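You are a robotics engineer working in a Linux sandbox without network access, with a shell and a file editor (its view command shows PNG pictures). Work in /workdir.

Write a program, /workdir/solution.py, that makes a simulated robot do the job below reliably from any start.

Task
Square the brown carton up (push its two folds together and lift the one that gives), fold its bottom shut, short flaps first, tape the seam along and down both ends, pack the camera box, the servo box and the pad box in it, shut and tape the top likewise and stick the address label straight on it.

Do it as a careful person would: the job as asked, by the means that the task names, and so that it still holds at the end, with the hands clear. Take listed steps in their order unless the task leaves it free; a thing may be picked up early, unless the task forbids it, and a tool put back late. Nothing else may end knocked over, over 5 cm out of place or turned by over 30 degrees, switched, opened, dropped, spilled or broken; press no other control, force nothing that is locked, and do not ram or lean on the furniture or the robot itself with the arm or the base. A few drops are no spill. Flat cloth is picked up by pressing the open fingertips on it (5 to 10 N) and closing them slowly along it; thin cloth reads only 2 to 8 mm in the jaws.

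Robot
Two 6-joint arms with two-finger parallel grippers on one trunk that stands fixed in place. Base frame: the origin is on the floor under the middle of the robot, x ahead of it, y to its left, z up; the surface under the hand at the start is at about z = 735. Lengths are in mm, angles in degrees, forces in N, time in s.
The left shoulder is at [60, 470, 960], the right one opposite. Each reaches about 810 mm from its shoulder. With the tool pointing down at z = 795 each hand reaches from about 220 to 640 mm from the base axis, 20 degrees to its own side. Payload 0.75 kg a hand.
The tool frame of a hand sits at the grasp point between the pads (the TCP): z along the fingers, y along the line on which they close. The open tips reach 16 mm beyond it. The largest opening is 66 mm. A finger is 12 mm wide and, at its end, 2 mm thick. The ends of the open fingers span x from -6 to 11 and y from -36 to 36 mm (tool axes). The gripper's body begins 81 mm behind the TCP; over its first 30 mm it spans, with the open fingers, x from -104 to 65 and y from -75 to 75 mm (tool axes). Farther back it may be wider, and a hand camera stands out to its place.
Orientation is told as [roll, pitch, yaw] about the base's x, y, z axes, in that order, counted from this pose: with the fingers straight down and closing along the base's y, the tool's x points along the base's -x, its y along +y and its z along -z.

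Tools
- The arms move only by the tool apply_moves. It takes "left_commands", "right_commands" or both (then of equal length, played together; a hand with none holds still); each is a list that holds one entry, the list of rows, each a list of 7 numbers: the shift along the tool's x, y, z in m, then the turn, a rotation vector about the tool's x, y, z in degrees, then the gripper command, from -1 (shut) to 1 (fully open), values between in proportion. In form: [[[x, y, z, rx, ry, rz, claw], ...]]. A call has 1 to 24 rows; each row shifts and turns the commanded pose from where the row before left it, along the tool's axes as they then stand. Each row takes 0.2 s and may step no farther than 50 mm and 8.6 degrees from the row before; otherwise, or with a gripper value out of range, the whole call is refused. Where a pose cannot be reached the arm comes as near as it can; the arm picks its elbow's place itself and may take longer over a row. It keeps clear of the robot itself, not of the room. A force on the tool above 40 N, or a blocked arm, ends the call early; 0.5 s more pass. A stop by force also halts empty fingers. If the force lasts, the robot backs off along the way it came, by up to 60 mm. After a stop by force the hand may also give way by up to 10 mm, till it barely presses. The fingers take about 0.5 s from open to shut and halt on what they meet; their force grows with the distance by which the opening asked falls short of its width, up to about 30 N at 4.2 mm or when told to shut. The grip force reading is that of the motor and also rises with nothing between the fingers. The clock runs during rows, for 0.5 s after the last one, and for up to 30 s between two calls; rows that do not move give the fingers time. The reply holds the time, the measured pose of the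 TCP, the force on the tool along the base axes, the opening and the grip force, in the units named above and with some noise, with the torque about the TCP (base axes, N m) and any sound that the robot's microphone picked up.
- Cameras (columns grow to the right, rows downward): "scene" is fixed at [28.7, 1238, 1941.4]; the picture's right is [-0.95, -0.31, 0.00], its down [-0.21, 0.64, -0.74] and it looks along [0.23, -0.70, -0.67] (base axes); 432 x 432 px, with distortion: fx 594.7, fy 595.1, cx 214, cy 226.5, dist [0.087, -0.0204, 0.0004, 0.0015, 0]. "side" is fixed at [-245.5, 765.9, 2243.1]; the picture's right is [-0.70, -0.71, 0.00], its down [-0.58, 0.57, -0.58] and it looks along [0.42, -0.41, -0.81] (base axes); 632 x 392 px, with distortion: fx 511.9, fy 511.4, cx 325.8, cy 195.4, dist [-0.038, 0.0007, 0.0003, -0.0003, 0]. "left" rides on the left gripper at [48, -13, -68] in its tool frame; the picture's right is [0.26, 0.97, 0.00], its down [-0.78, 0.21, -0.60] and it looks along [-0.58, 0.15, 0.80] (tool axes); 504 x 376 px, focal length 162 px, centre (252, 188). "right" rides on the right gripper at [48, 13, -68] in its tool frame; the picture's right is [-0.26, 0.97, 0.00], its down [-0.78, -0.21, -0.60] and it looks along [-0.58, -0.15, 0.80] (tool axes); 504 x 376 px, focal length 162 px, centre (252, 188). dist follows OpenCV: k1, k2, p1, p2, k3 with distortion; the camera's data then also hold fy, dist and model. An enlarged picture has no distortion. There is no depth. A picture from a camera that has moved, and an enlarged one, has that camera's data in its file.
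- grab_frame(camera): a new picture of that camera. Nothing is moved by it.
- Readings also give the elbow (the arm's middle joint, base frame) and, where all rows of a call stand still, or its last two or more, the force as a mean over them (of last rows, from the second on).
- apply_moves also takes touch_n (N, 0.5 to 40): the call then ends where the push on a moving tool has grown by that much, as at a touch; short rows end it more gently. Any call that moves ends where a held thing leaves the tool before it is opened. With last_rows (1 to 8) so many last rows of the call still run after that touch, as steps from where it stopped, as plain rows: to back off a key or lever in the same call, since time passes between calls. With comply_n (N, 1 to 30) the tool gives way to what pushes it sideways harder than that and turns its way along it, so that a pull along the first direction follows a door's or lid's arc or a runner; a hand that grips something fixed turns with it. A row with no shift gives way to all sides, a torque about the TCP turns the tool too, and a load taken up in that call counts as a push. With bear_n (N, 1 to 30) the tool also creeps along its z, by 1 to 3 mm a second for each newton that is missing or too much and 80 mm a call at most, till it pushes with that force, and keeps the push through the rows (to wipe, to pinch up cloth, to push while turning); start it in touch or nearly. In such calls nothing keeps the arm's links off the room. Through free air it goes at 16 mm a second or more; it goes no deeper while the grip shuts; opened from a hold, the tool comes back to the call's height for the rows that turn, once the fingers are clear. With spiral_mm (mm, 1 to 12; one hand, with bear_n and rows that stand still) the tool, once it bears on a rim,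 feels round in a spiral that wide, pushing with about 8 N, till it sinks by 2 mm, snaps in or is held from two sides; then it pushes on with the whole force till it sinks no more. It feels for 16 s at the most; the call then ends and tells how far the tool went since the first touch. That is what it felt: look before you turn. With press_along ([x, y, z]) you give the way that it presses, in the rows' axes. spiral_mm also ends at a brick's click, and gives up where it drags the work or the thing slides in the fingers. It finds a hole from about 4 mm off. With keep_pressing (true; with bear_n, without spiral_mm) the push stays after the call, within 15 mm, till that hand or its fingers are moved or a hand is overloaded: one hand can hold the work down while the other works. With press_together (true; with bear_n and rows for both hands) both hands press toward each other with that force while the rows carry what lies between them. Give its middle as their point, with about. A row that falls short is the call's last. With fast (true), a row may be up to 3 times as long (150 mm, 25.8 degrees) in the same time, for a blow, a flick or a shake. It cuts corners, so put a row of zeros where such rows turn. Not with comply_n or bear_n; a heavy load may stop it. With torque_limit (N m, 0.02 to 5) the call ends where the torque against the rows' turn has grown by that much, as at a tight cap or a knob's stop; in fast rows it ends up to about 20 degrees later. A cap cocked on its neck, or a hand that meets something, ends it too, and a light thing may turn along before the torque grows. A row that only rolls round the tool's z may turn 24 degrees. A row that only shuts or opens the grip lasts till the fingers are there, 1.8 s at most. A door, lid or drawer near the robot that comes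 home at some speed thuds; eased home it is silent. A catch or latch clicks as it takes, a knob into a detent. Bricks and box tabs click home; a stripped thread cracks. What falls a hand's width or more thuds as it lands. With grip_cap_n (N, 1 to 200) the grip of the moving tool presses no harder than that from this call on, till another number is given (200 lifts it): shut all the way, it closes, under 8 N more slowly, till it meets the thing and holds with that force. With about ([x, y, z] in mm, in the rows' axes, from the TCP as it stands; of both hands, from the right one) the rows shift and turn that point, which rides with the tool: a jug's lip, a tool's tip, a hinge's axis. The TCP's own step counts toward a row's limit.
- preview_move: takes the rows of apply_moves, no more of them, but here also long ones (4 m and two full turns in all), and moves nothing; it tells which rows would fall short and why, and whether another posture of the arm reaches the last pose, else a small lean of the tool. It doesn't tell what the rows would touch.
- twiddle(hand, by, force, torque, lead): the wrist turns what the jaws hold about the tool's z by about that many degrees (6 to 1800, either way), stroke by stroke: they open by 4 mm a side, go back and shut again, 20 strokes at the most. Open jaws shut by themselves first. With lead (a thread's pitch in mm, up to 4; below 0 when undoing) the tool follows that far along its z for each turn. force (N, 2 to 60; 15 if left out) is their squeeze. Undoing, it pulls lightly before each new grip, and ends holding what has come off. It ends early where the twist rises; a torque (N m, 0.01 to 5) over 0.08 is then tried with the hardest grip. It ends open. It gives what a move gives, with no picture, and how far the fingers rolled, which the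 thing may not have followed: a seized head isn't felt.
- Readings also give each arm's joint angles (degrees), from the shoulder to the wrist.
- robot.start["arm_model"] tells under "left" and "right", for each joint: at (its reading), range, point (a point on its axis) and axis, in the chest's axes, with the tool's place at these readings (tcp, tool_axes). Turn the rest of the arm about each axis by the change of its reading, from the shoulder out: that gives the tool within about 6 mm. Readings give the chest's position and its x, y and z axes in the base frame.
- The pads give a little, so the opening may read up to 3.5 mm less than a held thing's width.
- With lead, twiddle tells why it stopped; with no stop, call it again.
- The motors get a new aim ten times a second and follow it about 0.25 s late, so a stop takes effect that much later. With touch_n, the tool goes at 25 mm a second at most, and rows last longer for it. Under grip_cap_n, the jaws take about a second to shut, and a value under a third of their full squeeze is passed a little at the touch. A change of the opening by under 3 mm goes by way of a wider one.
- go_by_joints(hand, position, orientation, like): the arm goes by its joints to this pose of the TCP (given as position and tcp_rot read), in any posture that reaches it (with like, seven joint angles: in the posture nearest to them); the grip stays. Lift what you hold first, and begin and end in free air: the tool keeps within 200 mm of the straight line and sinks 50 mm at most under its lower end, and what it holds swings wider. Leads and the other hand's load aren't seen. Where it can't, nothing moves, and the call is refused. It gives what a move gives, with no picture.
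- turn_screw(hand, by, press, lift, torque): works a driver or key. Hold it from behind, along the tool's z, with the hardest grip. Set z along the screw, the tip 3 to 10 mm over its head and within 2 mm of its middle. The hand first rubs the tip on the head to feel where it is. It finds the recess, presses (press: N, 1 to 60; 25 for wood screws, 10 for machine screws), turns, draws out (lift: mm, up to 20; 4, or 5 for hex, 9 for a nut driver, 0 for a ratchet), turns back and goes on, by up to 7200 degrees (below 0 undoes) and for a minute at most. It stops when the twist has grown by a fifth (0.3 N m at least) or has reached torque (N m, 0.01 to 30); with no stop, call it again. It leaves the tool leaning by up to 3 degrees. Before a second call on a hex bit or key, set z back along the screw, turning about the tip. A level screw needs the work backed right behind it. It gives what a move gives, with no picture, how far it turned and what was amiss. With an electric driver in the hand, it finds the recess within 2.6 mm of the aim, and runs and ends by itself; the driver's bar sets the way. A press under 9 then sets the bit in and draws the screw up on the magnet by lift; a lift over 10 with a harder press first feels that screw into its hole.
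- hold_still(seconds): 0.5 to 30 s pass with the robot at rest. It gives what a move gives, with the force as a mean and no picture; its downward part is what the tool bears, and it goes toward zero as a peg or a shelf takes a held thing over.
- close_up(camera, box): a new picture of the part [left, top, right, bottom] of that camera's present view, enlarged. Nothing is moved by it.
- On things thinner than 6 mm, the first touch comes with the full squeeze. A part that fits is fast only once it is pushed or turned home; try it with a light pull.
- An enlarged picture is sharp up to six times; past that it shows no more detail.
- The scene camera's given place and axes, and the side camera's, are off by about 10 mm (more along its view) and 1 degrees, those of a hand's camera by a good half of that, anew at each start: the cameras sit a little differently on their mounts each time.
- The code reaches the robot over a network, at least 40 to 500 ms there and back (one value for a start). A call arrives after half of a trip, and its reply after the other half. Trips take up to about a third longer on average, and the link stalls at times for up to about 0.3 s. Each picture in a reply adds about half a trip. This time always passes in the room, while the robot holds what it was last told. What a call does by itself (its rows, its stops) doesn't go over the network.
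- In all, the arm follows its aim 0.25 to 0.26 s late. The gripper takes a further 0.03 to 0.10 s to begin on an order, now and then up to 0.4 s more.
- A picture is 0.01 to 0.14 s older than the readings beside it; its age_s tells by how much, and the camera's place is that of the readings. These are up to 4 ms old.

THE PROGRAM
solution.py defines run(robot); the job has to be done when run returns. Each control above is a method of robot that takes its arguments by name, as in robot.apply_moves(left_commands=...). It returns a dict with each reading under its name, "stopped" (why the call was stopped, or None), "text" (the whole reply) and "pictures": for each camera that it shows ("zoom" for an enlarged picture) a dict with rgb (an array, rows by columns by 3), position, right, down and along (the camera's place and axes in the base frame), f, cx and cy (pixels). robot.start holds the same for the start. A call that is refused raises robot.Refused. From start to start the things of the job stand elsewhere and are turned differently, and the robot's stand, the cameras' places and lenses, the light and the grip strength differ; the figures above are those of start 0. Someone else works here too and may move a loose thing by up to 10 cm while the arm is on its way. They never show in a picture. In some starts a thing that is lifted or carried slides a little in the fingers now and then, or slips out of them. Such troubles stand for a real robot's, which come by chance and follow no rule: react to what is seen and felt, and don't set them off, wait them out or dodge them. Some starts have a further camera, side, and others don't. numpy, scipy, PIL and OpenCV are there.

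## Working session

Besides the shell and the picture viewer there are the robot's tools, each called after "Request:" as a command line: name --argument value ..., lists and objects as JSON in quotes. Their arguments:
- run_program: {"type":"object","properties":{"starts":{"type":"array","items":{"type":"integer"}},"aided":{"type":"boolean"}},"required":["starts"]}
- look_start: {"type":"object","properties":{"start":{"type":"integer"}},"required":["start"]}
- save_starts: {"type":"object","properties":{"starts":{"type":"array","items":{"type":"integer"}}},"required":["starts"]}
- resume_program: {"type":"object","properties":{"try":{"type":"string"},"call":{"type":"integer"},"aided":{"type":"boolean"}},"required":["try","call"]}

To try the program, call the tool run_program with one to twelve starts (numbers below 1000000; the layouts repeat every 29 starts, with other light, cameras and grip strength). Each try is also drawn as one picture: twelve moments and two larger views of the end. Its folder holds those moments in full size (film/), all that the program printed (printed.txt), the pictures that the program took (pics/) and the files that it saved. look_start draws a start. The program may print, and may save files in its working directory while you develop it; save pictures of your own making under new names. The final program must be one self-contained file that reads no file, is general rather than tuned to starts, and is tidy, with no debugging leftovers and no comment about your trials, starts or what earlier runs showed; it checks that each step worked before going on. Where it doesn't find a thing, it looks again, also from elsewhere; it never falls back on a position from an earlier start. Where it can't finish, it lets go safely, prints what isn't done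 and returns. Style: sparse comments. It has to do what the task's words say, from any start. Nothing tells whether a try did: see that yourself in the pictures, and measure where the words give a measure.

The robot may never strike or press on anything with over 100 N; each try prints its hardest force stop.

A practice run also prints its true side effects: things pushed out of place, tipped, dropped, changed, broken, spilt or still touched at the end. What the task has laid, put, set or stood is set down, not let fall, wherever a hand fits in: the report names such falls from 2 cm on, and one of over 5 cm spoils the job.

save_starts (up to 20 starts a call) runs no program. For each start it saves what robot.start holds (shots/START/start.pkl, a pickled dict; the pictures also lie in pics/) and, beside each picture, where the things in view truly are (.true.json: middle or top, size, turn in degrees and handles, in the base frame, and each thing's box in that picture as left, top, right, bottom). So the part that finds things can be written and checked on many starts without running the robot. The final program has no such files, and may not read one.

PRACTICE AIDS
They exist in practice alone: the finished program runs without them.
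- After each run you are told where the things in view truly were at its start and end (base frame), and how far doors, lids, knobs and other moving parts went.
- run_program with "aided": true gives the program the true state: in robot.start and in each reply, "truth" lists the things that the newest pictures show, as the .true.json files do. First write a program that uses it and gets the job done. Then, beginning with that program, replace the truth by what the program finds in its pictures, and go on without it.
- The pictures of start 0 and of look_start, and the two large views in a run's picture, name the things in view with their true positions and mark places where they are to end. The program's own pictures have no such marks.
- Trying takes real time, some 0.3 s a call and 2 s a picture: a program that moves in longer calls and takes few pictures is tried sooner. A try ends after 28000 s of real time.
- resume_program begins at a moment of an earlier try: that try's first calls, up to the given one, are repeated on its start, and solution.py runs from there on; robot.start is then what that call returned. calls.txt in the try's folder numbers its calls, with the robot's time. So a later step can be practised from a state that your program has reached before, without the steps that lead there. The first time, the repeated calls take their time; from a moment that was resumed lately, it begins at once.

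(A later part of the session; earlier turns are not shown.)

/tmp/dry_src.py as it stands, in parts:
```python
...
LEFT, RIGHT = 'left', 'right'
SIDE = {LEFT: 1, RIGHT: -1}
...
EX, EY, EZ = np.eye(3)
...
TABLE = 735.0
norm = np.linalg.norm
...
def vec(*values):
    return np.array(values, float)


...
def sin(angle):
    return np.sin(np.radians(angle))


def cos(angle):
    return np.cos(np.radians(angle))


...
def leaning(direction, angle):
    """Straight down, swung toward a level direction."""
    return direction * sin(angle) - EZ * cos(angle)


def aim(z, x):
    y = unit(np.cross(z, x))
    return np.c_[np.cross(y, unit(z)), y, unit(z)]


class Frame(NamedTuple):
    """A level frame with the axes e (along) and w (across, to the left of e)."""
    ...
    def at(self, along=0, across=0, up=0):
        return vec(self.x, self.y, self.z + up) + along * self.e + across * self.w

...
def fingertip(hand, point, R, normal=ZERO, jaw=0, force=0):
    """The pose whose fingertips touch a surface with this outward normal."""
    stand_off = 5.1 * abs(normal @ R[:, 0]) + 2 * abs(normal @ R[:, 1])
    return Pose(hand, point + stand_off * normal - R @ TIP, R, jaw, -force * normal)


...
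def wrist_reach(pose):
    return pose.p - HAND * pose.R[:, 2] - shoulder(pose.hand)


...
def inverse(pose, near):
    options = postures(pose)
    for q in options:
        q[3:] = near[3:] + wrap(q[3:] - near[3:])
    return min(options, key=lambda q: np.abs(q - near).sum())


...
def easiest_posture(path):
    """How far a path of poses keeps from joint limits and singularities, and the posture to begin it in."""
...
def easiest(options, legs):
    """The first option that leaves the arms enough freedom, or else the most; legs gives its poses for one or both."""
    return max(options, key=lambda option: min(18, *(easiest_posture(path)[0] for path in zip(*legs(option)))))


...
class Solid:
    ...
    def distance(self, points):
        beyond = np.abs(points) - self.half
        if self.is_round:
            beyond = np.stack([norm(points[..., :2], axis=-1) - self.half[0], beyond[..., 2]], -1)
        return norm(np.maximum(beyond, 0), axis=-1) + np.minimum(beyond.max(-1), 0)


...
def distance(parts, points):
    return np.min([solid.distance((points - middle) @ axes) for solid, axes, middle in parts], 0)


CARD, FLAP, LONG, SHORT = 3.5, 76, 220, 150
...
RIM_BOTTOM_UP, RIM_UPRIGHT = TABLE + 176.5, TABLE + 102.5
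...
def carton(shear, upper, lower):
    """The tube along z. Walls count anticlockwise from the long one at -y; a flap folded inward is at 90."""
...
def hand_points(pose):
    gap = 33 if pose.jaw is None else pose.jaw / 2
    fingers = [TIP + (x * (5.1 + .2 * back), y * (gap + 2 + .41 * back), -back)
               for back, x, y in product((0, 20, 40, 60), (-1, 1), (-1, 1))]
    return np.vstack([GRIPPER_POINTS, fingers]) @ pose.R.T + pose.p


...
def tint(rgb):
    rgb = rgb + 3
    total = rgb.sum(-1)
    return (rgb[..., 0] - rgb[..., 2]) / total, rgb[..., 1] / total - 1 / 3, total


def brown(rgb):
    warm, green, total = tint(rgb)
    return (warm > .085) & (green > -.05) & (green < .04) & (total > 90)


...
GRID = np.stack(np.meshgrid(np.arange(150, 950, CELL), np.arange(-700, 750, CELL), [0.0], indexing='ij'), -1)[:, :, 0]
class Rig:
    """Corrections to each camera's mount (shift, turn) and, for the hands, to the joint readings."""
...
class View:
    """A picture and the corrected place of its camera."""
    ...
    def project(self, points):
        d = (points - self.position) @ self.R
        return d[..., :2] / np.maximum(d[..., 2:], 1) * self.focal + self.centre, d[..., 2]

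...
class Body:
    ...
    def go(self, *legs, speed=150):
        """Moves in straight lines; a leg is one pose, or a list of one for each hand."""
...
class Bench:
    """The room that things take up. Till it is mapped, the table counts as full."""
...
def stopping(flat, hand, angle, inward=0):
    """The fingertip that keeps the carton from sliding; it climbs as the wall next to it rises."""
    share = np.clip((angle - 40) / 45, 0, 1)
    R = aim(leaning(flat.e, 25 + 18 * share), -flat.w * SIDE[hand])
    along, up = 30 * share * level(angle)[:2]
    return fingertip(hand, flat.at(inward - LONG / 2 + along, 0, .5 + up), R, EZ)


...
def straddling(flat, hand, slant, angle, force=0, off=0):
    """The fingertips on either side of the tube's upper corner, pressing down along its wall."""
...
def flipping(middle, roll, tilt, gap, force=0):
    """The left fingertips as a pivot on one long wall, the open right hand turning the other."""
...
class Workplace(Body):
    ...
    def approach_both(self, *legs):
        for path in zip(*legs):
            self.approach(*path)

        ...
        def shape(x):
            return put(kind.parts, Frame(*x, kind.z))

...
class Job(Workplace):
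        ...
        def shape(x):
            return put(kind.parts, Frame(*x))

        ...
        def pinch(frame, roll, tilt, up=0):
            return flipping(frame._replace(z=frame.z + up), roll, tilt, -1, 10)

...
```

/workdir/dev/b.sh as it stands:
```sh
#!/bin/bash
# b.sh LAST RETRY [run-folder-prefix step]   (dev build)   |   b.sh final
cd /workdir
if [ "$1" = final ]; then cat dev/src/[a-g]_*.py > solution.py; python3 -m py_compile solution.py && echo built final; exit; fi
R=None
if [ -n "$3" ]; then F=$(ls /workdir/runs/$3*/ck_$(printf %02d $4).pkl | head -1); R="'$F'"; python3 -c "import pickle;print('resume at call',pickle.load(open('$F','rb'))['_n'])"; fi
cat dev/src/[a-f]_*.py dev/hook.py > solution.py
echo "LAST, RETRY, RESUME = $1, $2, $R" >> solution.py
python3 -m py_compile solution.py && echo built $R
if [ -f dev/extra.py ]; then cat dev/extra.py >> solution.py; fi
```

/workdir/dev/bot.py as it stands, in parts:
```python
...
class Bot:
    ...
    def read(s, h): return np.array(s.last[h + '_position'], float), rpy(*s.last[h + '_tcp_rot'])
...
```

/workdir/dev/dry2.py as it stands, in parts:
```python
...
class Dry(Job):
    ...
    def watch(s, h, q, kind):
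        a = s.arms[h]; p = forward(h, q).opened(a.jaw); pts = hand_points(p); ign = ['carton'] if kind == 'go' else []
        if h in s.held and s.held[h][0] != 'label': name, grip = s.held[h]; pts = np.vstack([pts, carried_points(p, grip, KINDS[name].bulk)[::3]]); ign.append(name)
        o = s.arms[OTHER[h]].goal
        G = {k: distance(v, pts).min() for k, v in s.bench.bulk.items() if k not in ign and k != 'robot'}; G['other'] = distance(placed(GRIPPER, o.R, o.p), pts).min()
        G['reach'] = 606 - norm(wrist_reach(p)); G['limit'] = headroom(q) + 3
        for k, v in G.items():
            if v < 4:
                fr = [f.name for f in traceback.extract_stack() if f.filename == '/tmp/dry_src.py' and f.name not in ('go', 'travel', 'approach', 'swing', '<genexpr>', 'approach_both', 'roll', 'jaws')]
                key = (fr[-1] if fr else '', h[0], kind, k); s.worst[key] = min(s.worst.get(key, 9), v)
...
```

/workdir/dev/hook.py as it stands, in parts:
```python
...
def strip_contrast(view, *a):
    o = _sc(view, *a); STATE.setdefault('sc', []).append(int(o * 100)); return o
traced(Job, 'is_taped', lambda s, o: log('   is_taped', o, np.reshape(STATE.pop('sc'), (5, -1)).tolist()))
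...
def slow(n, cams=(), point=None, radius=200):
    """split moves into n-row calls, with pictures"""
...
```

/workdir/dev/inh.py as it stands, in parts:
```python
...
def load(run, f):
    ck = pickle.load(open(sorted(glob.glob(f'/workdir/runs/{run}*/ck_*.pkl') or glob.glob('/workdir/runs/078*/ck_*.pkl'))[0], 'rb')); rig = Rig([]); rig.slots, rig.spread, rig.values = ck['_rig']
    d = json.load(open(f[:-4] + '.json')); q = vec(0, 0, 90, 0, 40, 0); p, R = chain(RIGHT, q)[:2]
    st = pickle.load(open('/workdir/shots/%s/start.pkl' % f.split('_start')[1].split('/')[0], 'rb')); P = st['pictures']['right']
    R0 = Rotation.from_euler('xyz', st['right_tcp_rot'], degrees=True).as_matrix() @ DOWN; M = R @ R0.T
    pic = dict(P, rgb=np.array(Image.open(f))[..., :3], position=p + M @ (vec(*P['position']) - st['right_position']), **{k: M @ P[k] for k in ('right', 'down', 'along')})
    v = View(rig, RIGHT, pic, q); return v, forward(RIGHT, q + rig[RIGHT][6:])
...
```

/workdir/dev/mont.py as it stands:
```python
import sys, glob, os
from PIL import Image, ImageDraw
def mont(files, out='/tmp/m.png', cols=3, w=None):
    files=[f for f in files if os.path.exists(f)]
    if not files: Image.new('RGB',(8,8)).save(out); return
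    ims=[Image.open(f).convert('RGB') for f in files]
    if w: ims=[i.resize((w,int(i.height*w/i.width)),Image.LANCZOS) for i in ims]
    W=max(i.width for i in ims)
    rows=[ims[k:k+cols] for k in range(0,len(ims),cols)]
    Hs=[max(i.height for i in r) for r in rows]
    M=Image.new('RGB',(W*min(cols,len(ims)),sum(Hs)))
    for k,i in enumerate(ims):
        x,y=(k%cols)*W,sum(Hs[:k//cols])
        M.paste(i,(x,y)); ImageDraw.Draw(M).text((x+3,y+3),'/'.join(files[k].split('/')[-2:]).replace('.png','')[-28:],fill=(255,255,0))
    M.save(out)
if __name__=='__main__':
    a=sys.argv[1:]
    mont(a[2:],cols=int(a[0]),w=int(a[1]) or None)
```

View /workdir/runs/087_start1/film.png

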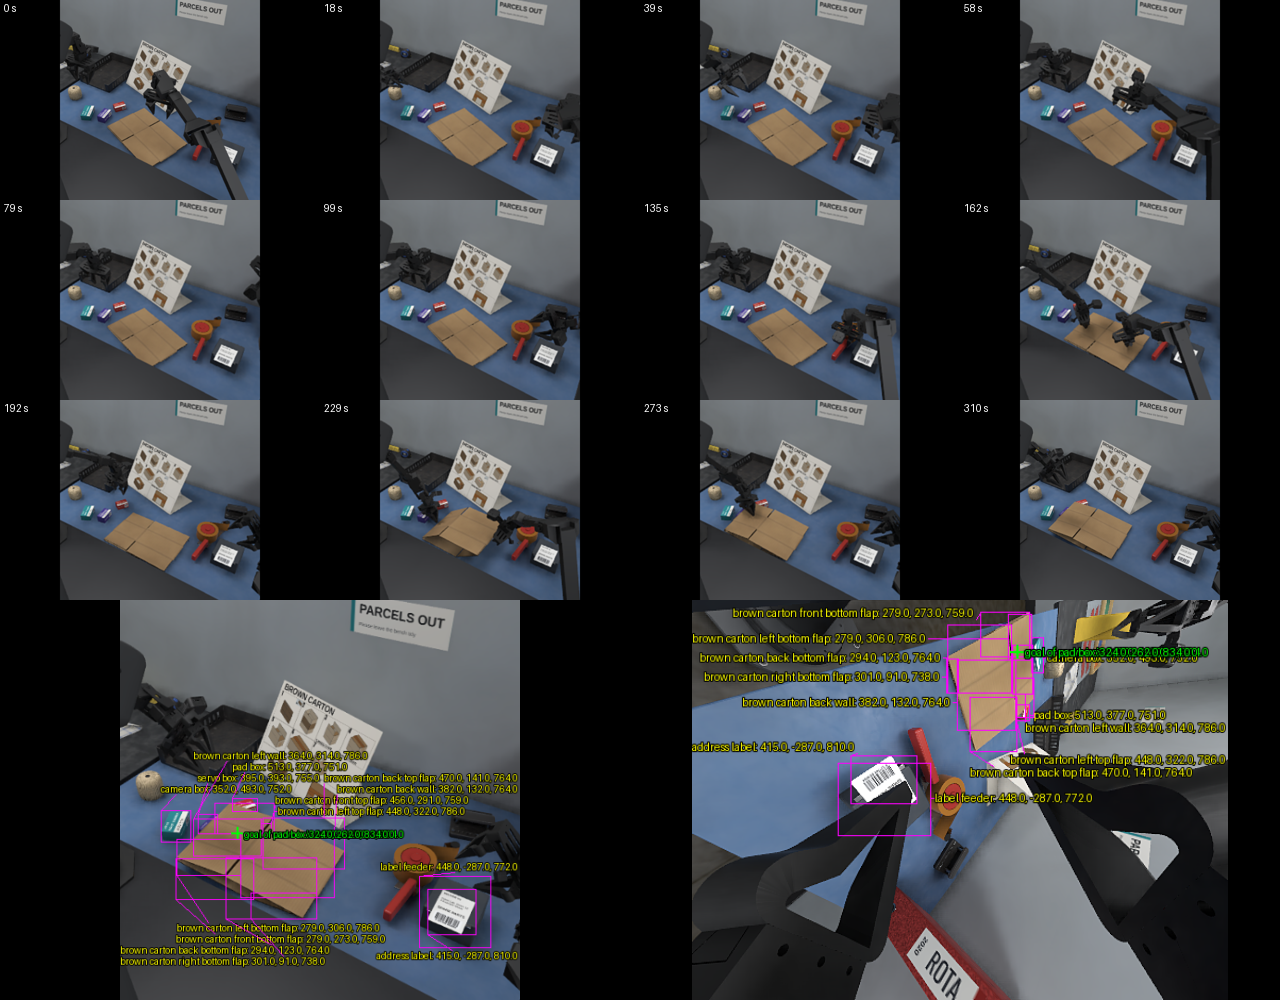

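```bash
cd /workdir; for n in 5 9 16; do W=200 dev/L 087_start$n 3 3 a | grep -A14 -m1 "lying" | tail -10; done; W=200 dev/L 087_start1/ 3 3 a | grep -A8 -m1 "lying"; cat > /tmp/t.py <<'E'
import glob
src = ''.join(open(f).read() for f in sorted(glob.glob('/workdir/dev/src/[a-f]_*.py'))); exec(src)
np.set_printoptions(precision=1, suppress=True)
for flat,start in (Frame(379,203,-90.6),35),(Frame(372,141,-89.6),34),(Frame(438,230,-90.4),39),(Frame(456,70,-90),31):
    hand=RIGHT
    slant = easiest((0, -.2, .2, .7), lambda slant: [[straddling(flat, hand, slant, a)] for a in (start - 8, 70, 92)])
    path=[straddling(flat, hand, slant, a) for a in (start,50,70,80,92)]
    e,q=easiest_posture(path); print(slant,e)
    for p in path: q=inverse(p,q); print('  ',q, norm(wrist_reach(p)).round())
E
python3 /tmp/t.py
```

```text
  . 186 245s a  l [373 278 751] e[ 0.   0.3 -1.3] r0.1 F[-3  2  2] o0.0 r [ 376 -125  833] e[0.1 0.8 0.9] r0.2 F[-3 -2  1] o24.0   
  . 187 251s a  l [374 263 779] e[-1.4  1.  -1.1] r0.1 F[ 3  0 -4] o0.0 r [375  30 895] e[ 1.8 -1.3 -2.3] r0.7 F[-3 -4 13] o25.6   
  . 188 255s a  l [375  99 917] e[ 1.  -0.5 -1.4] r0.1 F[0 0 2] o0.0   
  . 189 257s a  l [375  99 907] e[ 0.1 -1.1 -2.1] r0.1 F[ 0  4 18] o0.0   
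  . 190 258s a  r [375  30 895] e[ 2.1 -1.1 -2. ] r0.3 F[-1 -4  4] o25.3   
  . 191 261s a  r [375  30 895] e[ 2.1 -1.2 -2. ] r0.3 F[ 0  0 -1] o65.5   
  . 192 263s a  r [376 -19 945] e[ 1.4 -2.3  1.6] r0.3 F[ 3  4 -1] o65.5   
  . 193 267s a  l [374 198 865] e[-1.2  1.9 -3.3] r0.4 F[ 2 -2  4] o0.0   
  . 195 279s a  l [375 120 917] e[-0.5  0.2 -0.3] r0.2 F[-3  3  0] o0.0   
  . 196 280s a  l [375 120 975] e[-2.1 -0.6  0.6] r0.2 F[ 1  1 -3] o0.0   
  . 207 246s a  l [441 367 751] e[ 1.2 -0.9  1.1] r0.6 F[-3  0  2] o0.1 r [435 -32 846] e[-1.5  2.5  0.6] r0.7 F[-3 -1  2] o23.4   
  . 208 251s a  l [441 352 779] e[-1.4  5.2 -2.8] r0.6 F[-4  5  0] o0.1 r [436 119 895] e[ 3.2 -0.7  0.2] r0.4 F[-5 -9 15] o25.0   
  . 209 255s a  l [440 188 917] e[ 0.1 -1.1 -0.3] r0.2 F[0 0 1] o0.1   
  . 210 257s a  l [440 188 907] e[ 0.2 -1.1 -1.5] r0.3 F[ 1  2 19] o0.1   
  . 211 258s a  r [436 119 895] e[3.2 0.5 0.6] r0.2 F[2 0 5] o24.4   
  . 212 261s a  r [436 119 895] e[2.8 0.4 0.5] r0.2 F[-2 -2  0] o65.8   
  . 213 263s a  r [436  70 946] e[ 0.1 -0.2  0.6] r0.2 F[ 4  5 -1] o65.8   
  . 214 267s a  l [441 287 865] e[-1.6 -2.5 -2.6] r0.6 F[ 1 -1  6] o0.1   
  . 216 279s a  l [440 209 917] e[-0.2  0.1 -0.9] r0.1 F[-4  2 -1] o0.1   
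  . 217 280s a  l [440 209 975] e[-1.4  0.   2.4] r0.2 F[ 0  0 -2] o0.1   
  . 158 193s a  l [459 207 751] e[-0.8 -0.7 -0.1] r0.4 F[-3  3  2] o0.2 r [ 455 -198  824] e[0.2 1.  2.4] r0.5 F[-2  0  2] o24.3   
  . 159 198s a  l [459 192 779] e[-0.7  3.1 -2.3] r0.2 F[ 4 -1 -5] o0.2 r [455 -41 895] e[ 4.4 -0.6  0.9] r0.7 F[-3 -4 15] o26.5   
  . 160 202s a  l [458  29 917] e[-1.2 -0.6 -1.4] r0.2 F[1 0 2] o0.2   
  . 161 204s a  l [458  29 907] e[-1.  -1.  -2.4] r0.3 F[ 0  2 20] o0.2   
  . 162 206s a  r [455 -41 895] e[ 4.7 -0.1 -0.2] r0.3 F[-1 -5  7] o26.5   
  . 163 207s a  r [455 -41 895] e[ 1.8  2.4 -0.8] r0.2 F[1 0 0] o65.8   
  . 164 209s a  r [455 -90 946] e[ 0.3 -0.6 -0.5] r0.4 F[ 4  3 -2] o65.8   
  . 165 213s a  l [458 128 865] e[-0.6  1.1 -3.3] r0.6 F[ 4 -3  0] o0.2   
  . 167 225s a  l [458  49 917] e[-1.3 -0.1 -1.5] r0.1 F[-4  4  0] o0.2   
  . 168 226s a  l [458  49 975] e[-1.6 -1.3  1.8] r0.4 F[ 1 -1 -2] o0.2   
0 26.294567346354626
   [ 39.3  43.7 104.2 116.1  54.6 -60. ] 417.0
   [ 42.1  37.3 101.3 105.2  43.7 -45.3] 428.0
   [ 47.2  35.5  89.5  77.7  34.3 -12.6] 470.0
   [49.9 37.6 80.7 59.6 34.4  7.6] 498.0
   [53.  42.7 67.  40.2 39.8 29.1] 535.0
0 28.98511451310449
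   [ 31.7  41.  113.  111.3  61.3 -64.8] 382.0
   [ 35.3  32.8 111.3 103.   49.7 -50.8] 389.0
   [ 41.7  29.  102.   82.7  38.4 -23.9] 426.0
   [45.  29.9 94.9 67.9 36.1 -6.5] 451.0
   [48.8 33.2 84.5 49.4 37.4 14.6] 486.0
0.2 15.433740870650979
   [ 41.4  45.6  94.9 124.2  42.5 -60.1] 452.0
   [ 43.4  42.   91.8 113.9  33.6 -48.7] 462.0
   [48.1 41.5 78.7 72.8 23.8 -5.6] 504.0
   [50.6 44.3 68.4 46.2 26.4 21.7] 532.0
   [53.4 51.2 51.3 24.2 36.6 44.2] 569.0
0.2 25.486427987244518
   [ 19.5  43.7 111.2 112.5  63.3 -69.1] 390.0
   [ 23.8  33.1 111.1 104.8  49.4 -56.8] 390.0
   [ 31.   28.  104.3  87.6  36.  -34.5] 417.0
   [ 34.9  28.1  98.7  73.3  31.8 -18.2] 438.0
   [39.4 30.3 90.4 52.4 30.5  4.4] 467.0awk: fatal: cannot open file `/workdir/runs/087_start1/*/log.txt' for reading: No such file or directory
```

```bash
cd /workdir; grep -m1 "REACH" runs/087_start6/log.txt | cut -c150-520; grep -E "locate|find tape" runs/087_start6/log.txt | tail -6 | cut -c1-150;  grep -E "locate|find tape" runs/087_start16/log.txt | sed -n 4,9p | cut -c1-150
python3 - <<'E'
import sys; sys.path.insert(0,'dev'); from sub import sub
sub('b', """        ahead = np.abs(GRID[0, :, 1]) < 450
""", "") if False else None
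sub('c', """        ahead = np.abs(GRID[0, :, 1]) < 450
        self.edge = GRID[((votes > 1)[:, ahead].mean(1) > .25).argmax(), 0, 0]
""", """        profile = np.median(votes[:, np.abs(GRID[0, :, 1]) < 450], axis=1)
        self.edge = GRID[(profile > .35 * profile.max()).argmax(), 0, 0]
""")
sub('b', '''    """How much warmer in hue a strip through a point of the carton is than the card beside it."""''', '''    """How much redder a strip through a point of the carton is than the card beside it."""''')
sub('b', """    return np.median(tint(strip)[0]) - np.median(tint(card[brown(card)])[0])
""", """    redness = [np.median((rgb[:, 0] - rgb[:, 1]) / (rgb[:, :2].sum(1) + 6)) for rgb in (strip, card[brown(card)])]
    return redness[0] - redness[1]
""")
sub('f', "min(contrasts) > .05", "min(contrasts) > .02")
E
sed -i 's/int(o \* 100)/int(o * 1000)/' dev/hook.py
cat > dev/extra.py <<'E'
_b = Job.bend_past_square
def b(self):
    undo = slow(3, ['side', 'scene', 'right', 'left'], self.carton.at(0, 0, 60), 300)
    try: _b(self)
    finally: undo()
Job.bend_past_square = b
E
dev/b.sh 3 0 087_start10/ 3 2>&1 || true; dev/b.sh 3 0 087_start10 3
```

```text
d out of reach, approached as far as the arm can: row 2 (row 2: the arm would meet the robot's body; short by 4.0 mm and 0.0 degrees)
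   locate (359 13 -87.5) [-5.3 86.8  3.6 90.7] TRUE (359 14 -87) z856 lB=86 lW=89 rB=86
   locate (357 -15 -35.1) [-1.6 86.8 -1.6 90.7] TRUE (357 -12 -34) z861 lB=86 lW=87 rB=86
   locate (361 -13 -38.6) [53.  88.2 54.3 88. ] TRUE (361 -13 -38) z861 bB=52 fB=52 lB=88 lW=88 rB=88
   locate (361 -13 -38.6) [52.9 88.2 54.5 88. ] TRUE (361 -13 -38) z861 bB=52 fB=52 lB=88 lW=88 rB=88
   find tape gun (525 -201 1.7) TRUE [527.0, -196.0, 764.0] 2.0 tilt 0
   locate (348 -11 -35.7) [87.9 90.  88.8 90. ] TRUE (347 -9 -35) z861 bB=90 fB=90 lB=90 lW=88 rB=90
   locate (360 -13 -35.1) [-1.6 88.2  0.  88.1] TRUE (359 -14 -35) z861 lB=85 lW=87 rB=86
   locate (365 -8 -38.5) [50.6 87.7 51.9 86.9] TRUE (364 -10 -38) z861 bB=52 fB=50 lB=88 lW=89 rB=88
   locate (365 -8 -38.4) [50.6 87.4 51.9 85.5] TRUE (364 -10 -38) z861 bB=52 fB=50 lB=88 lW=89 rB=88
   find tape gun (510 -332 0.2) TRUE [510.0, -330.0, 764.0] 0.0 tilt 0
   locate (366 -8 -38.3) [87.6 90.  87.5 90.6] TRUE (364 -9 -38) z861 bB=90 fB=90 lB=90 lW=89 rB=90
   locate (366 -8 -38.3) [87.1 90.  87.3 90.3] TRUE (364 -9 -38) z861 bB=90 fB=90 lB=90 lW=89 rB=90
ls: cannot access '/workdir/runs/087_start10/*/ck_03.pkl': No such file or directory
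Traceback (most recent call last):
  File "<string>", line 1, in <module>
    import pickle;print('resume at call',pickle.load(open('','rb'))['_n'])
                                                     ~~~~^^^^^^^^^
FileNotFoundError: [Errno 2] No such file or directory: ''
built ''
resume at call 134
built '/workdir/runs/087_start10/ck_03.pkl'Traceback (most recent call last):
  File "<stdin>", line 4, in <module>
  File "/workdir/dev/sub.py", line 4, in sub
    s=open(f).read(); assert s.count(a)==n,(f,a,s.count(a)); open(f,'w').write(s.replace(a,b))
                             ^^^^^^^^^^^^^
AssertionError: ('/workdir/dev/src/c_motion.py', '        ahead = np.abs(GRID[0, :, 1]) < 450\n        self.edge = GRID[((votes > 1)[:, ahead].mean(1) > .25).argmax(), 0, 0]\n', 0)
```

```bash
cd /workdir; grep -n "ahead = np.abs" dev/src/*; python3 - <<'E'
import sys; sys.path.insert(0,'dev'); from sub import sub
sub('d', """        ahead = np.abs(GRID[0, :, 1]) < 450
        self.edge = GRID[((votes > 1)[:, ahead].mean(1) > .25).argmax(), 0, 0]
""", """        profile = np.median(votes[:, np.abs(GRID[0, :, 1]) < 450], axis=1)
        self.edge = GRID[(profile > .35 * profile.max()).argmax(), 0, 0]
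""")
sub('b', '''    """How much warmer in hue a strip through a point of the carton is than the card beside it."""''', '''    """How much redder a strip through a point of the carton is than the card beside it."""''')
sub('b', """    return np.median(tint(strip)[0]) - np.median(tint(card[brown(card)])[0])
""", """    redness = [np.median((rgb[:, 0] - rgb[:, 1]) / (rgb[:, :2].sum(1) + 6)) for rgb in (strip, card[brown(card)])]
    return redness[0] - redness[1]
""")
sub('f', "min(contrasts) > .05", "min(contrasts) > .02")
E
dev/b.sh 3 0 087_start10 3
```

```text
dev/src/d_poses.py:43:        ahead = np.abs(GRID[0, :, 1]) < 450
resume at call 134
built '/workdir/runs/087_start10/ck_03.pkl'
```

Request:
resume_program --try "087_start10" --call 134 --aided true

```text
start 10: the program ran to its end; ended at 348 s after 244 calls; force stops 0; side effects: none; picture: runs/088_start10/film.png
truly, at the start (base frame, mm): camera box middle [453.0, 480.0, 752.0], turned -126.0 degrees; brown carton inside top [390.0, 175.0, 813.0], turned -90.0 degrees; servo box middle [336.0, 438.0, 755.0], turned 123.0 degrees; pad box middle [397.0, 343.0, 751.0], turned 92.0 degrees; address label middle [403.0, -335.0, 810.0], turned -90.0 degrees; brown carton back bottom flap middle [346.0, 25.0, 746.0], turned to 0.0 degrees (shut 90.0, open 0.0); brown carton right bottom flap middle [350.0, -10.0, 739.0], turned to -0.0 degrees (shut 90.0, open 0.0); brown carton back wall middle [435.0, 25.0, 746.0], turned to 178.0 degrees (shut 90.0, open 0.0); brown carton right wall middle [435.0, -10.0, 739.0], turned to 2.0 degrees (shut 90.0, open 0.0); brown carton front bottom flap middle [346.0, 175.0, 737.0], turned to 0.0 degrees (shut 90.0, open 0.0); brown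 carton left bottom flap middle [350.0, 210.0, 743.0], turned to 0.0 degrees (shut 90.0, open 0.0); brown carton back top flap middle [524.0, 25.0, 746.0], turned to 0.0 degrees (shut 90.0, open 0.0); brown carton right top flap middle [520.0, -10.0, 739.0], turned to -0.0 degrees (shut 90.0, open 0.0); brown carton left wall middle [435.0, 210.0, 743.0], turned to 2.0 degrees (shut 90.0, open 0.0); red tape gun middle [444.0, -186.0, 764.0], turned 2.0 degrees; brown carton front top flap middle [524.0, 175.0, 737.0], turned to 0.0 degrees (shut 90.0, open 0.0)
truly, at the end (base frame, mm): brown carton middle [383.0, 196.0, 737.0], turned -90.0 degrees; camera box middle [453.0, 480.0, 752.0], turned -126.0 degrees; servo box middle [336.0, 438.0, 755.0], turned 123.0 degrees; pad box middle [539.0, 372.0, 751.0], turned 102.0 degrees; address label middle [403.0, -335.0, 810.0], turned -90.0 degrees; brown carton back bottom flap middle [294.0, 203.0, 890.0], turned to 0.0 degrees (shut 90.0, open 0.0); brown carton back wall middle [382.0, 204.0, 890.0], turned to 87.2 degrees (shut 90.0, open 0.0); brown carton left bottom flap middle [297.0, 311.0, 814.0], turned to -0.0 degrees (shut 90.0, open 0.0); brown carton left wall middle [382.0, 312.0, 814.0], turned to 92.8 degrees (shut 90.0, open 0.0); brown carton back top flap middle [471.0, 204.0, 890.0], turned to 0.0 degrees (shut 90.0, open 0.0); brown carton left top flap middle [467.0, 313.0, 814.0], turned to -0.0 degrees (shut 90.0, open 0.0); label feeder middle [436.0, -335.0, 772.0], turned -90.0 degrees; brown carton right bottom flap middle [298.0, 88.0, 813.0], turned to -0.0 degrees (shut 90.0, open 0.0); brown carton right wall middle [383.0, 88.0, 814.0], turned to 92.8 degrees (shut 90.0, open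 0.0); brown carton front bottom flap middle [294.0, 196.0, 737.0], turned to 0.1 degrees (shut 90.0, open 0.0); red tape gun middle [456.0, -206.0, 764.0], turned 1.0 degrees
truly, parts that move: brown carton back bottom flap turns from 90 (shut) to 0 (open) degrees: 0 at the start, 0 to 0 on the way, 0 at the end; brown carton right bottom flap turns from 90 (shut) to 0 (open) degrees: -0 at the start, -0 to -0 on the way, -0 at the end; brown carton back wall turns from 90 (shut) to 0 (open) degrees: 178 at the start, 45 to 178 on the way, 87.2 at the end; brown carton right wall turns from 90 (shut) to 0 (open) degrees: 2 at the start, 2 to 135 on the way, 92.8 at the end; brown carton front bottom flap turns from 90 (shut) to 0 (open) degrees: 0 at the start, 0 to 0.1 on the way, 0.1 at the end; brown carton left bottom flap turns from 90 (shut) to 0 (open) degrees: 0 at the start, 0 to 0 on the way, -0 at the end; brown carton back top flap turns from 90 (shut) to 0 (open) degrees: 0 at the start, 0 to 0 on the way, 0 at the end; brown carton right top flap turns from 90 (shut) to 0 (open) degrees: -0 at the start, -0 to -0 on the way, -0 at the end
```

```bash
cd /workdir; W=170 dev/L 088_start10 3 3 a | grep -A32 -m1 "lying" | cut -c1-170; ls runs/088_start10/s0*.jpg | head -20 | tr '\n' ' '
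```

```text
   lying (380 202 -90.8) 34.5 TRUE [380.0, 200.0, 737.0] -91.0 tilt 0 lW=33
  . 160 218s a  l [ 330  320 1040] e[0.6 0.1 5. ] r0.5 F[ 1  0 -1] o0.2   
       TRUE [380.0, 200.0, 737.0] -91.0 tilt 0 lW=33
  . 165 220s a  l [ 330  320 1040] e[0.6 0.1 5.2] r0.6 F[2 0 0] o0.2   
       TRUE [380.0, 200.0, 737.0] -91.0 tilt 0 lW=33
  . 170 223s g  l [384 339 801] e[-0.3 -0.2  0.3] r0.2 F[2 1 2] o0.2   
  . 171 225s a  r [ 330 -320 1040] e[-2.6  0.   1.9] r0.5 F[ 1 -1  0] o24.0   
       TRUE [380.0, 200.0, 737.0] -91.0 tilt 0 lW=33
  . 176 227s a  r [ 330 -320 1040] e[-2.7  0.   2. ] r0.5 F[2 1 0] o24.0   
       TRUE [380.0, 200.0, 737.0] -91.0 tilt 0 lW=33
  . 181 230s g  r [379 -64 853] e[ 0.1  0.1 -0. ] r0.2 F[-3 -3  2] o24.0   
  . 182 232s a  l [384 339 763] e[-2.1 -0.7 -0.2] r0.4 F[-1  0  2] o0.2 r [379 -64 838] e[-0.8  0.8  0.1] r0.3 F[-3 -3  2] o24.0   
       TRUE [380.0, 200.0, 737.0] -91.0 tilt 0 lW=33
  . 187 234s a  l [384 339 751] e[-0.9 -0.7 -0.2] r0.2 F[-3  1  2] o0.2 r [379 -64 833] e[-1.4  1.   0.4] r0.3 F[-4 -2  4] o24.0   
       TRUE [380.0, 200.0, 737.0] -91.0 tilt 0 lW=33
  . 192 237s a  l [384 324 751] e[ 0.2 -0.6 -0.6] r0.2 F[-4  1  2] o0.2 r [379 -32 823] e[ 0.  -0.9 -0.2] r0.4 F[-3 -2  2] o24.0   
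       TRUE [380.0, 200.0, 737.0] -91.0 tilt 0 lW=33
  . 197 240s a  l [384 319 751] e[ 1.1  1.7 -1. ] r0.3 F[-2  2  1] o0.2 r [380 -15 834] e[ 1.2  0.3 -0.1] r0.2 F[ 0 -3 -2] o25.2   
       TRUE [381.0, 199.0, 739.0] -91.0 tilt 1 lW=38
  . 202 243s a  l [384 316 756] e[ 0.3  5.4 -2.8] r0.6 F[ 1  4 -2] o0.2 r [380  -2 853] e[ 2.7 -1.7  0.5] r0.5 F[ 0 -5  0] o27.2   
       TRUE [380.0, 199.0, 744.0] -90.0 tilt 2 lW=44
  . 207 246s a  l [384 314 762] e[-0.6  8.3 -4.4] r0.9 F[ 1  9 -4] o0.2 r [380  16 870] e[ 5.  -4.5 -1.5] r0.8 F[ -1 -11   1] o30.0   
       TRUE [380.0, 200.0, 746.0] -90.0 tilt 1 lW=53
  . 212 250s a  l [384 315 768] e[-0.2  4.8 -2.7] r0.3 F[1 6 0] o0.2 r [380  36 882] e[ 4.  -0.6  1.9] r0.4 F[-3 -9  9] o24.8   
       TRUE [380.0, 196.0, 745.0] -90.0 tilt 5 lW=76
  . 217 253s a  l [384 318 775] e[-0.6  2.4 -2. ] r0.3 F[ 2  1 -1] o0.2 r [381  59 890] e[ 3.6 -1.1  1.2] r0.6 F[-2 -7 14] o25.8   
       TRUE [380.0, 196.0, 750.0] -90.0 tilt 7 lW=87
  . 222 256s a  l [384 323 779] e[-2.5  2.2 -1.2] r0.7 F[-1  0  1] o0.2 r [381  83 894] e[ 2.8 -0.4 -0. ] r0.3 F[-2 -5 15] o24.6   
       TRUE [380.0, 197.0, 737.0] -90.0 tilt 0 lW=90
  . 227 258s a  l [384 324 779] e[-3.2  1.8 -1.7] r0.7 F[-2  1  1] o0.2 r [381  91 895] e[ 2.5 -1.2 -0.7] r0.5 F[-2 -5 14] o25.1   
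       TRUE [380.0, 197.0, 737.0] -90.0 tilt 0 lW=93
  . 232 261s a  l [385 384 804] e[ 0.2 -0.2  1.8] r0.2 F[-2 -1 -3] o0.2   
       TRUE [380.0, 197.0, 737.0] -90.0 tilt 0 lW=93
runs/088_start10/s0164.jpg runs/088_start10/s0169.jpg runs/088_start10/s0175.jpg runs/088_start10/s0180.jpg runs/088_start10/s0186.jpg runs/088_start10/s0191.jpg runs/088_start10/s0196.jpg runs/088_start10/s0201.jpg runs/088_start10/s0206.jpg runs/088_start10/s0211.jpg runs/088_start10/s0216.jpg runs/088_start10/s0221.jpg runs/088_start10/s0226.jpg runs/088_start10/s0231.jpg runs/088_start10/s0236.jpg runs/088_start10/s0241.jpg runs/088_start10/s0246.jpg runs/088_start10/s0251.jpg runs/088_start10/s0256.jpg runs/088_start10/s0261.jpg 
```

```bash
cd /workdir; python3 dev/mont.py 1 1700 runs/088_start10/s0{196,201,206,211,216}.jpg
```

```text
(no output)
```

View /tmp/m.png

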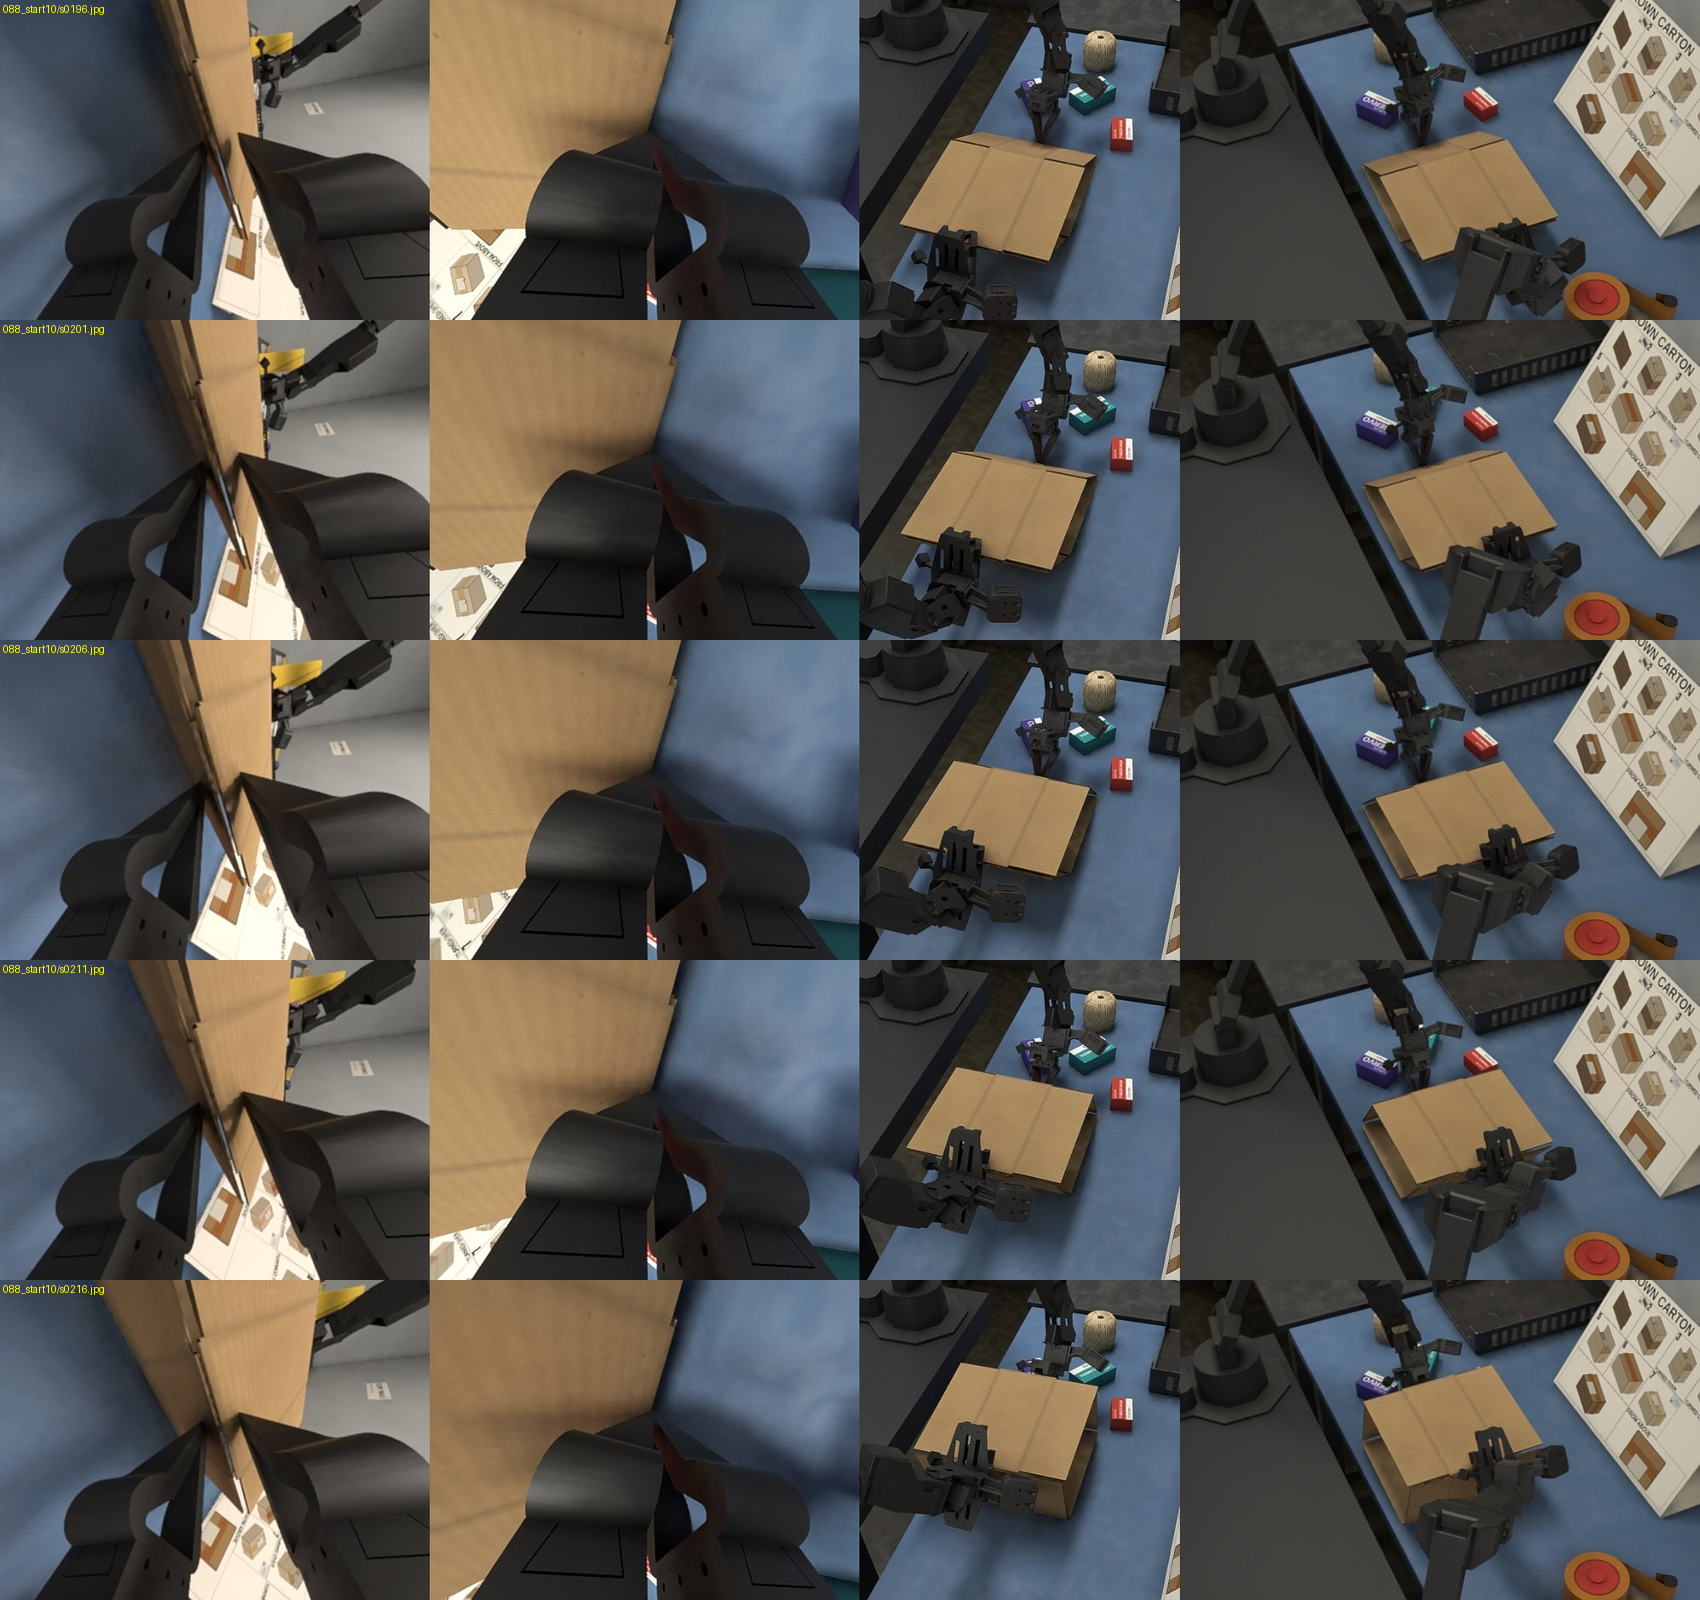

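```bash
cd /workdir; cat > /tmp/t.py <<'E'
import glob
src = ''.join(open(f).read() for f in sorted(glob.glob('/workdir/dev/src/[a-f]_*.py'))); exec(src)
np.set_printoptions(precision=0, suppress=True)
B=Bench(); rob=B.bulk['robot']
for rim in Frame(348,-11,-35.7,RIM_BOTTOM_UP),Frame(366,-8,-38.3,RIM_BOTTOM_UP),Frame(358,-8,-36,RIM_BOTTOM_UP):
    middle = rim._replace(z=rim.z - 56.5)
    high, down = rim._replace(z=TABLE + 185), rim._replace(z=TABLE + 56)
    for tilt in 25,32,40:
        P=[flipping(middle._replace(z=middle.z + 60), 0, tilt, 45), flipping(middle,0,tilt,25), flipping(middle,0,tilt,6), flipping(middle,0,tilt,0)]
        print(rim.x,tilt,[round(distance(rob,hand_points(p[1])).min()) for p in P],[round(easiest_posture([p[1]])[0]) for p in P])
    P=[flipping(middle._replace(z=middle.z+20),0,20,-1)]+[flipping(high,r,12*cos(r),-1) for r in range(0,181,15)]+[flipping(down._replace(z=down.z+24),180,-30,-1),flipping(down,180,-32,-1),flipping(down._replace(z=down.z+9),180,-32,25)]
    print('   carry',[round(distance(rob,hand_points(p[1])).min()) for p in P])
E
python3 /tmp/t.py; grep -A4 -m1 "===== 9" runs/087_start6/log.txt | cut -c1-200; grep -E "^  \. 35[2-4]" runs/087_start6/log.txt | cut -c1-600
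```

```text
348 25 [29, -13, -6, -6] [24, 20, 21, 21]
348 32 [46, -4, 0, 3] [20, 27, 28, 28]
348 40 [66, 16, 20, 21] [12, 21, 19, 19]
   carry [-3, 16, 13, 16, 30, 40, 23, 25, 25, 30, 46, 56, 57, 62, 27, 16, 13]
366 25 [32, -8, -5, -2] [21, 19, 20, 20]
366 32 [48, 0, 7, 11] [19, 26, 27, 27]
366 40 [68, 18, 24, 26] [10, 19, 17, 17]
   carry [0, 21, 16, 19, 30, 50, 33, 29, 33, 33, 49, 65, 64, 67, 39, 27, 22]
358 25 [32, -9, -6, -2] [25, 21, 21, 21]
358 32 [49, 0, 7, 10] [20, 28, 29, 29]
358 40 [69, 18, 23, 25] [12, 20, 19, 18]
   carry [0, 21, 16, 18, 30, 49, 31, 28, 31, 32, 48, 63, 62, 65, 37, 24, 21]
===== 9 turn it upright, call 347, 677s, cpu 47
  . 348 682s a  l [ 330  320 1040] e[-3.1  0.3  2.8] r0.3 F[1 0 1] o0.0   
  . 349 684s g  l [426 104 925] e[-0.3  0.1 -0.8] r0.2 F[-4  3  1] o0.0   
  . 350 686s g  r [ 410 -268 1123] e[ 0.5 -0.1 -0.1] r0.3 F[ 0  0 -2] o65.5   
  . 351 688s g  r [ 417 -224  996] e[ 0.6 -0.1 -0.2] r0.5 F[5 2 0] o65.5   
  . 352 691s g  r [ 266 -126 1003] e[-0.1  0.2 -0.5] r0.3 F[ 3  3 -2] o65.5   
  . 353 692s g  r [ 267 -126  919] e[-0.1 -0.2  1.9] r0.6 F[0 2 2] o65.5   
  . 354 693s a  l [403  72 865] e[14.5 20.8 19.4] r0.2 F[ 1 -1  1] o0.0 r [289 -95 859] e[-13.5 -22.8  25.3] r0.5 F[-2 -6  5] o65.5   REACH right hand out of reach, approached as far as the arm can: row 2 (row 2: the arm would meet the robot's body; short by 4.0 mm and 0.0 degrees)
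```

```bash
cd /workdir; rm -f dev/extra.py; python3 - <<'E'
import sys; sys.path.insert(0,'dev'); from sub import sub
sub('d', '''def lifting(flat, hand, angle, off=0):''', '''def bracing(flat, hand, angle, force=0, off=0):
    """The fingertip low on the wall that leans over the open tube."""
    radial, normal = flat.e * cos(angle) + EZ * sin(angle), EZ * cos(angle) - flat.e * sin(angle)
    R = aim(leaning(flat.e, np.interp(angle, (35, 80), (25, 48))), -flat.w * SIDE[hand])
    return fingertip(hand, flat.at(-LONG / 2, 0, CARD) + 20 * radial + (CARD + off) * normal, R, normal, 0, force)


def lifting(flat, hand, angle, off=0):''')
sub('f', '''        apart = [stopping(flat, stop, start, -20), straddling(flat, hand, slant, start, off=45)]
        rise = [[stopping(flat, stop, angle), straddling(flat, hand, slant, angle, force)]
                for angle, force in zip(np.linspace(start, 92, 10), np.linspace(0, 12, 10))]
''', '''        apart = [bracing(flat, stop, start, off=18), straddling(flat, hand, slant, start, off=45)]
        rise = [[bracing(flat, stop, angle, min(8, 4 * i)), straddling(flat, hand, slant, angle, min(12, 1.7 * i))]
                for i, angle in enumerate(np.linspace(start, 92, 10))]
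''')
sub('f', '''        above = flipping(middle._replace(z=middle.z + 60), 0, 25, 45)
        carry = [pinch(middle, 0, 20, 20)] + [pinch(high, roll, 12 * cos(roll)) for roll in range(0, 181, 15)]
        carry += [pinch(down, 180, -30, 24)]
        self.approach_both(above, pinch(middle, 0, 25), *carry)
        self.go(flipping(middle, 0, 25, 25), flipping(middle, 0, 25, 6))
        self.go(flipping(middle, 0, 25, 0), pinch(middle, 0, 25), speed=30)
''', '''        above = flipping(middle._replace(z=middle.z + 60), 0, 30, 45)
        carry = [pinch(middle, 0, 36, 20), *[pinch(high, roll, 12 * cos(roll)) for roll in range(0, 181, 15)]]
        carry += [pinch(down, 180, -30, 24)]
        self.approach_both(above, pinch(middle, 0, 38), *carry)
        self.go(flipping(middle, 0, 38, 18), flipping(middle, 0, 38, 6))
        self.go(flipping(middle, 0, 38, 0), pinch(middle, 0, 38), speed=30)
''')
E
sed -i "s/if k not in ign and k != 'robot'}/if k not in ign}/; s/        G\['reach'\]/        G['robot'] = distance(s.bench.bulk['robot'], hand_points(p)).min() - 3\n        if len(pts) > len(hand_points(p)): G['slab'] = distance(s.bench.bulk['robot'], pts[len(hand_points(p)):]).min()\n        G['reach']/" dev/dry2.py
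(for n in 0 10; do timeout 500 python3 dev/dry2.py $n & done; wait) 2>&1 | cut -c1-1200
```

```text
## 0 edge 235 station (np.float64(359.8963766042315), np.float64(-17.413030974855296), np.float64(-34.54610858390779)) 594s | 2 carton->(370,180) camera->(595,410) servo->(536,304) | 17 lay/r/go/robot=2 tape_near_end/r/go/robot=0 tape_near_end/r/go/slab=-41 put_gun/r/go/slab=-38 | 18 lay_label/r/go/robot=-2
## 10 edge 235 station (np.float64(359.96973873857957), np.float64(-7.463006876712144), np.float64(-33.98099754545547)) 602s | 1 tape->(434,-203) | 2 carton->(370,210) pad->(542,343) | 3 bend_past_square/l/go/servo box=-7 | 17 lay/r/go/robot=2 tape_near_end/r/go/robot=0 tape_near_end/r/go/slab=-41 put_gun/r/go/slab=-39 | 18 lay_label/r/go/robot=-2
```

```bash
cd /workdir; cat > /tmp/t.py <<'E'
import glob, json
src = ''.join(open(f).read() for f in sorted(glob.glob('/workdir/dev/src/[a-f]_*.py'))); exec(src)
from PIL import Image
ims=[]
for f in ['runs/087_start8/pics/005_zoom','runs/087_start8/pics/006_zoom','runs/087_start16/pics/359_zoom','runs/087_start16/pics/360_zoom']:
    d=json.load(open(f+'.json')); im=np.array(Image.open(f+'.png').convert('RGB'))
    v=View(Rig(['x']),'x',dict(d,rgb=im)); im=np.clip(im*2.,0,255).astype('u1'); print(f,v.position,im.shape)
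    for (x,z),c in ((185,833),(255,0,0)),((160,805),(0,255,0)),((160,760),(0,255,255)):
        for y in range(-600,601,20):
            p,_=v.project(vec(x,y,z)); cv2.circle(im,tuple(int(k) for k in p),1,c,-1)
    ims.append(cv2.resize(im,(800,int(800*im.shape[0]/im.shape[1]))))
H=lambda a,b: np.hstack([np.pad(i,((0,max(len(a),len(b))-len(i)),(0,0),(0,0))) for i in (a,b)])
Image.fromarray(np.vstack([H(*ims[:2]),H(*ims[2:])])).save('/tmp/m.png')
E
python3 /tmp/t.py
```

```text
runs/087_start8/pics/005_zoom [ 184.3 -907.3 1741.2] (432, 432, 3)
runs/087_start8/pics/006_zoom [  55.7  832.  1715.7] (389, 632, 3)
runs/087_start16/pics/359_zoom [ 338.9 -730.4 1536. ] (432, 432, 3)
runs/087_start16/pics/360_zoom [ -153.1 -1149.2  2052.3] (389, 632, 3)
```

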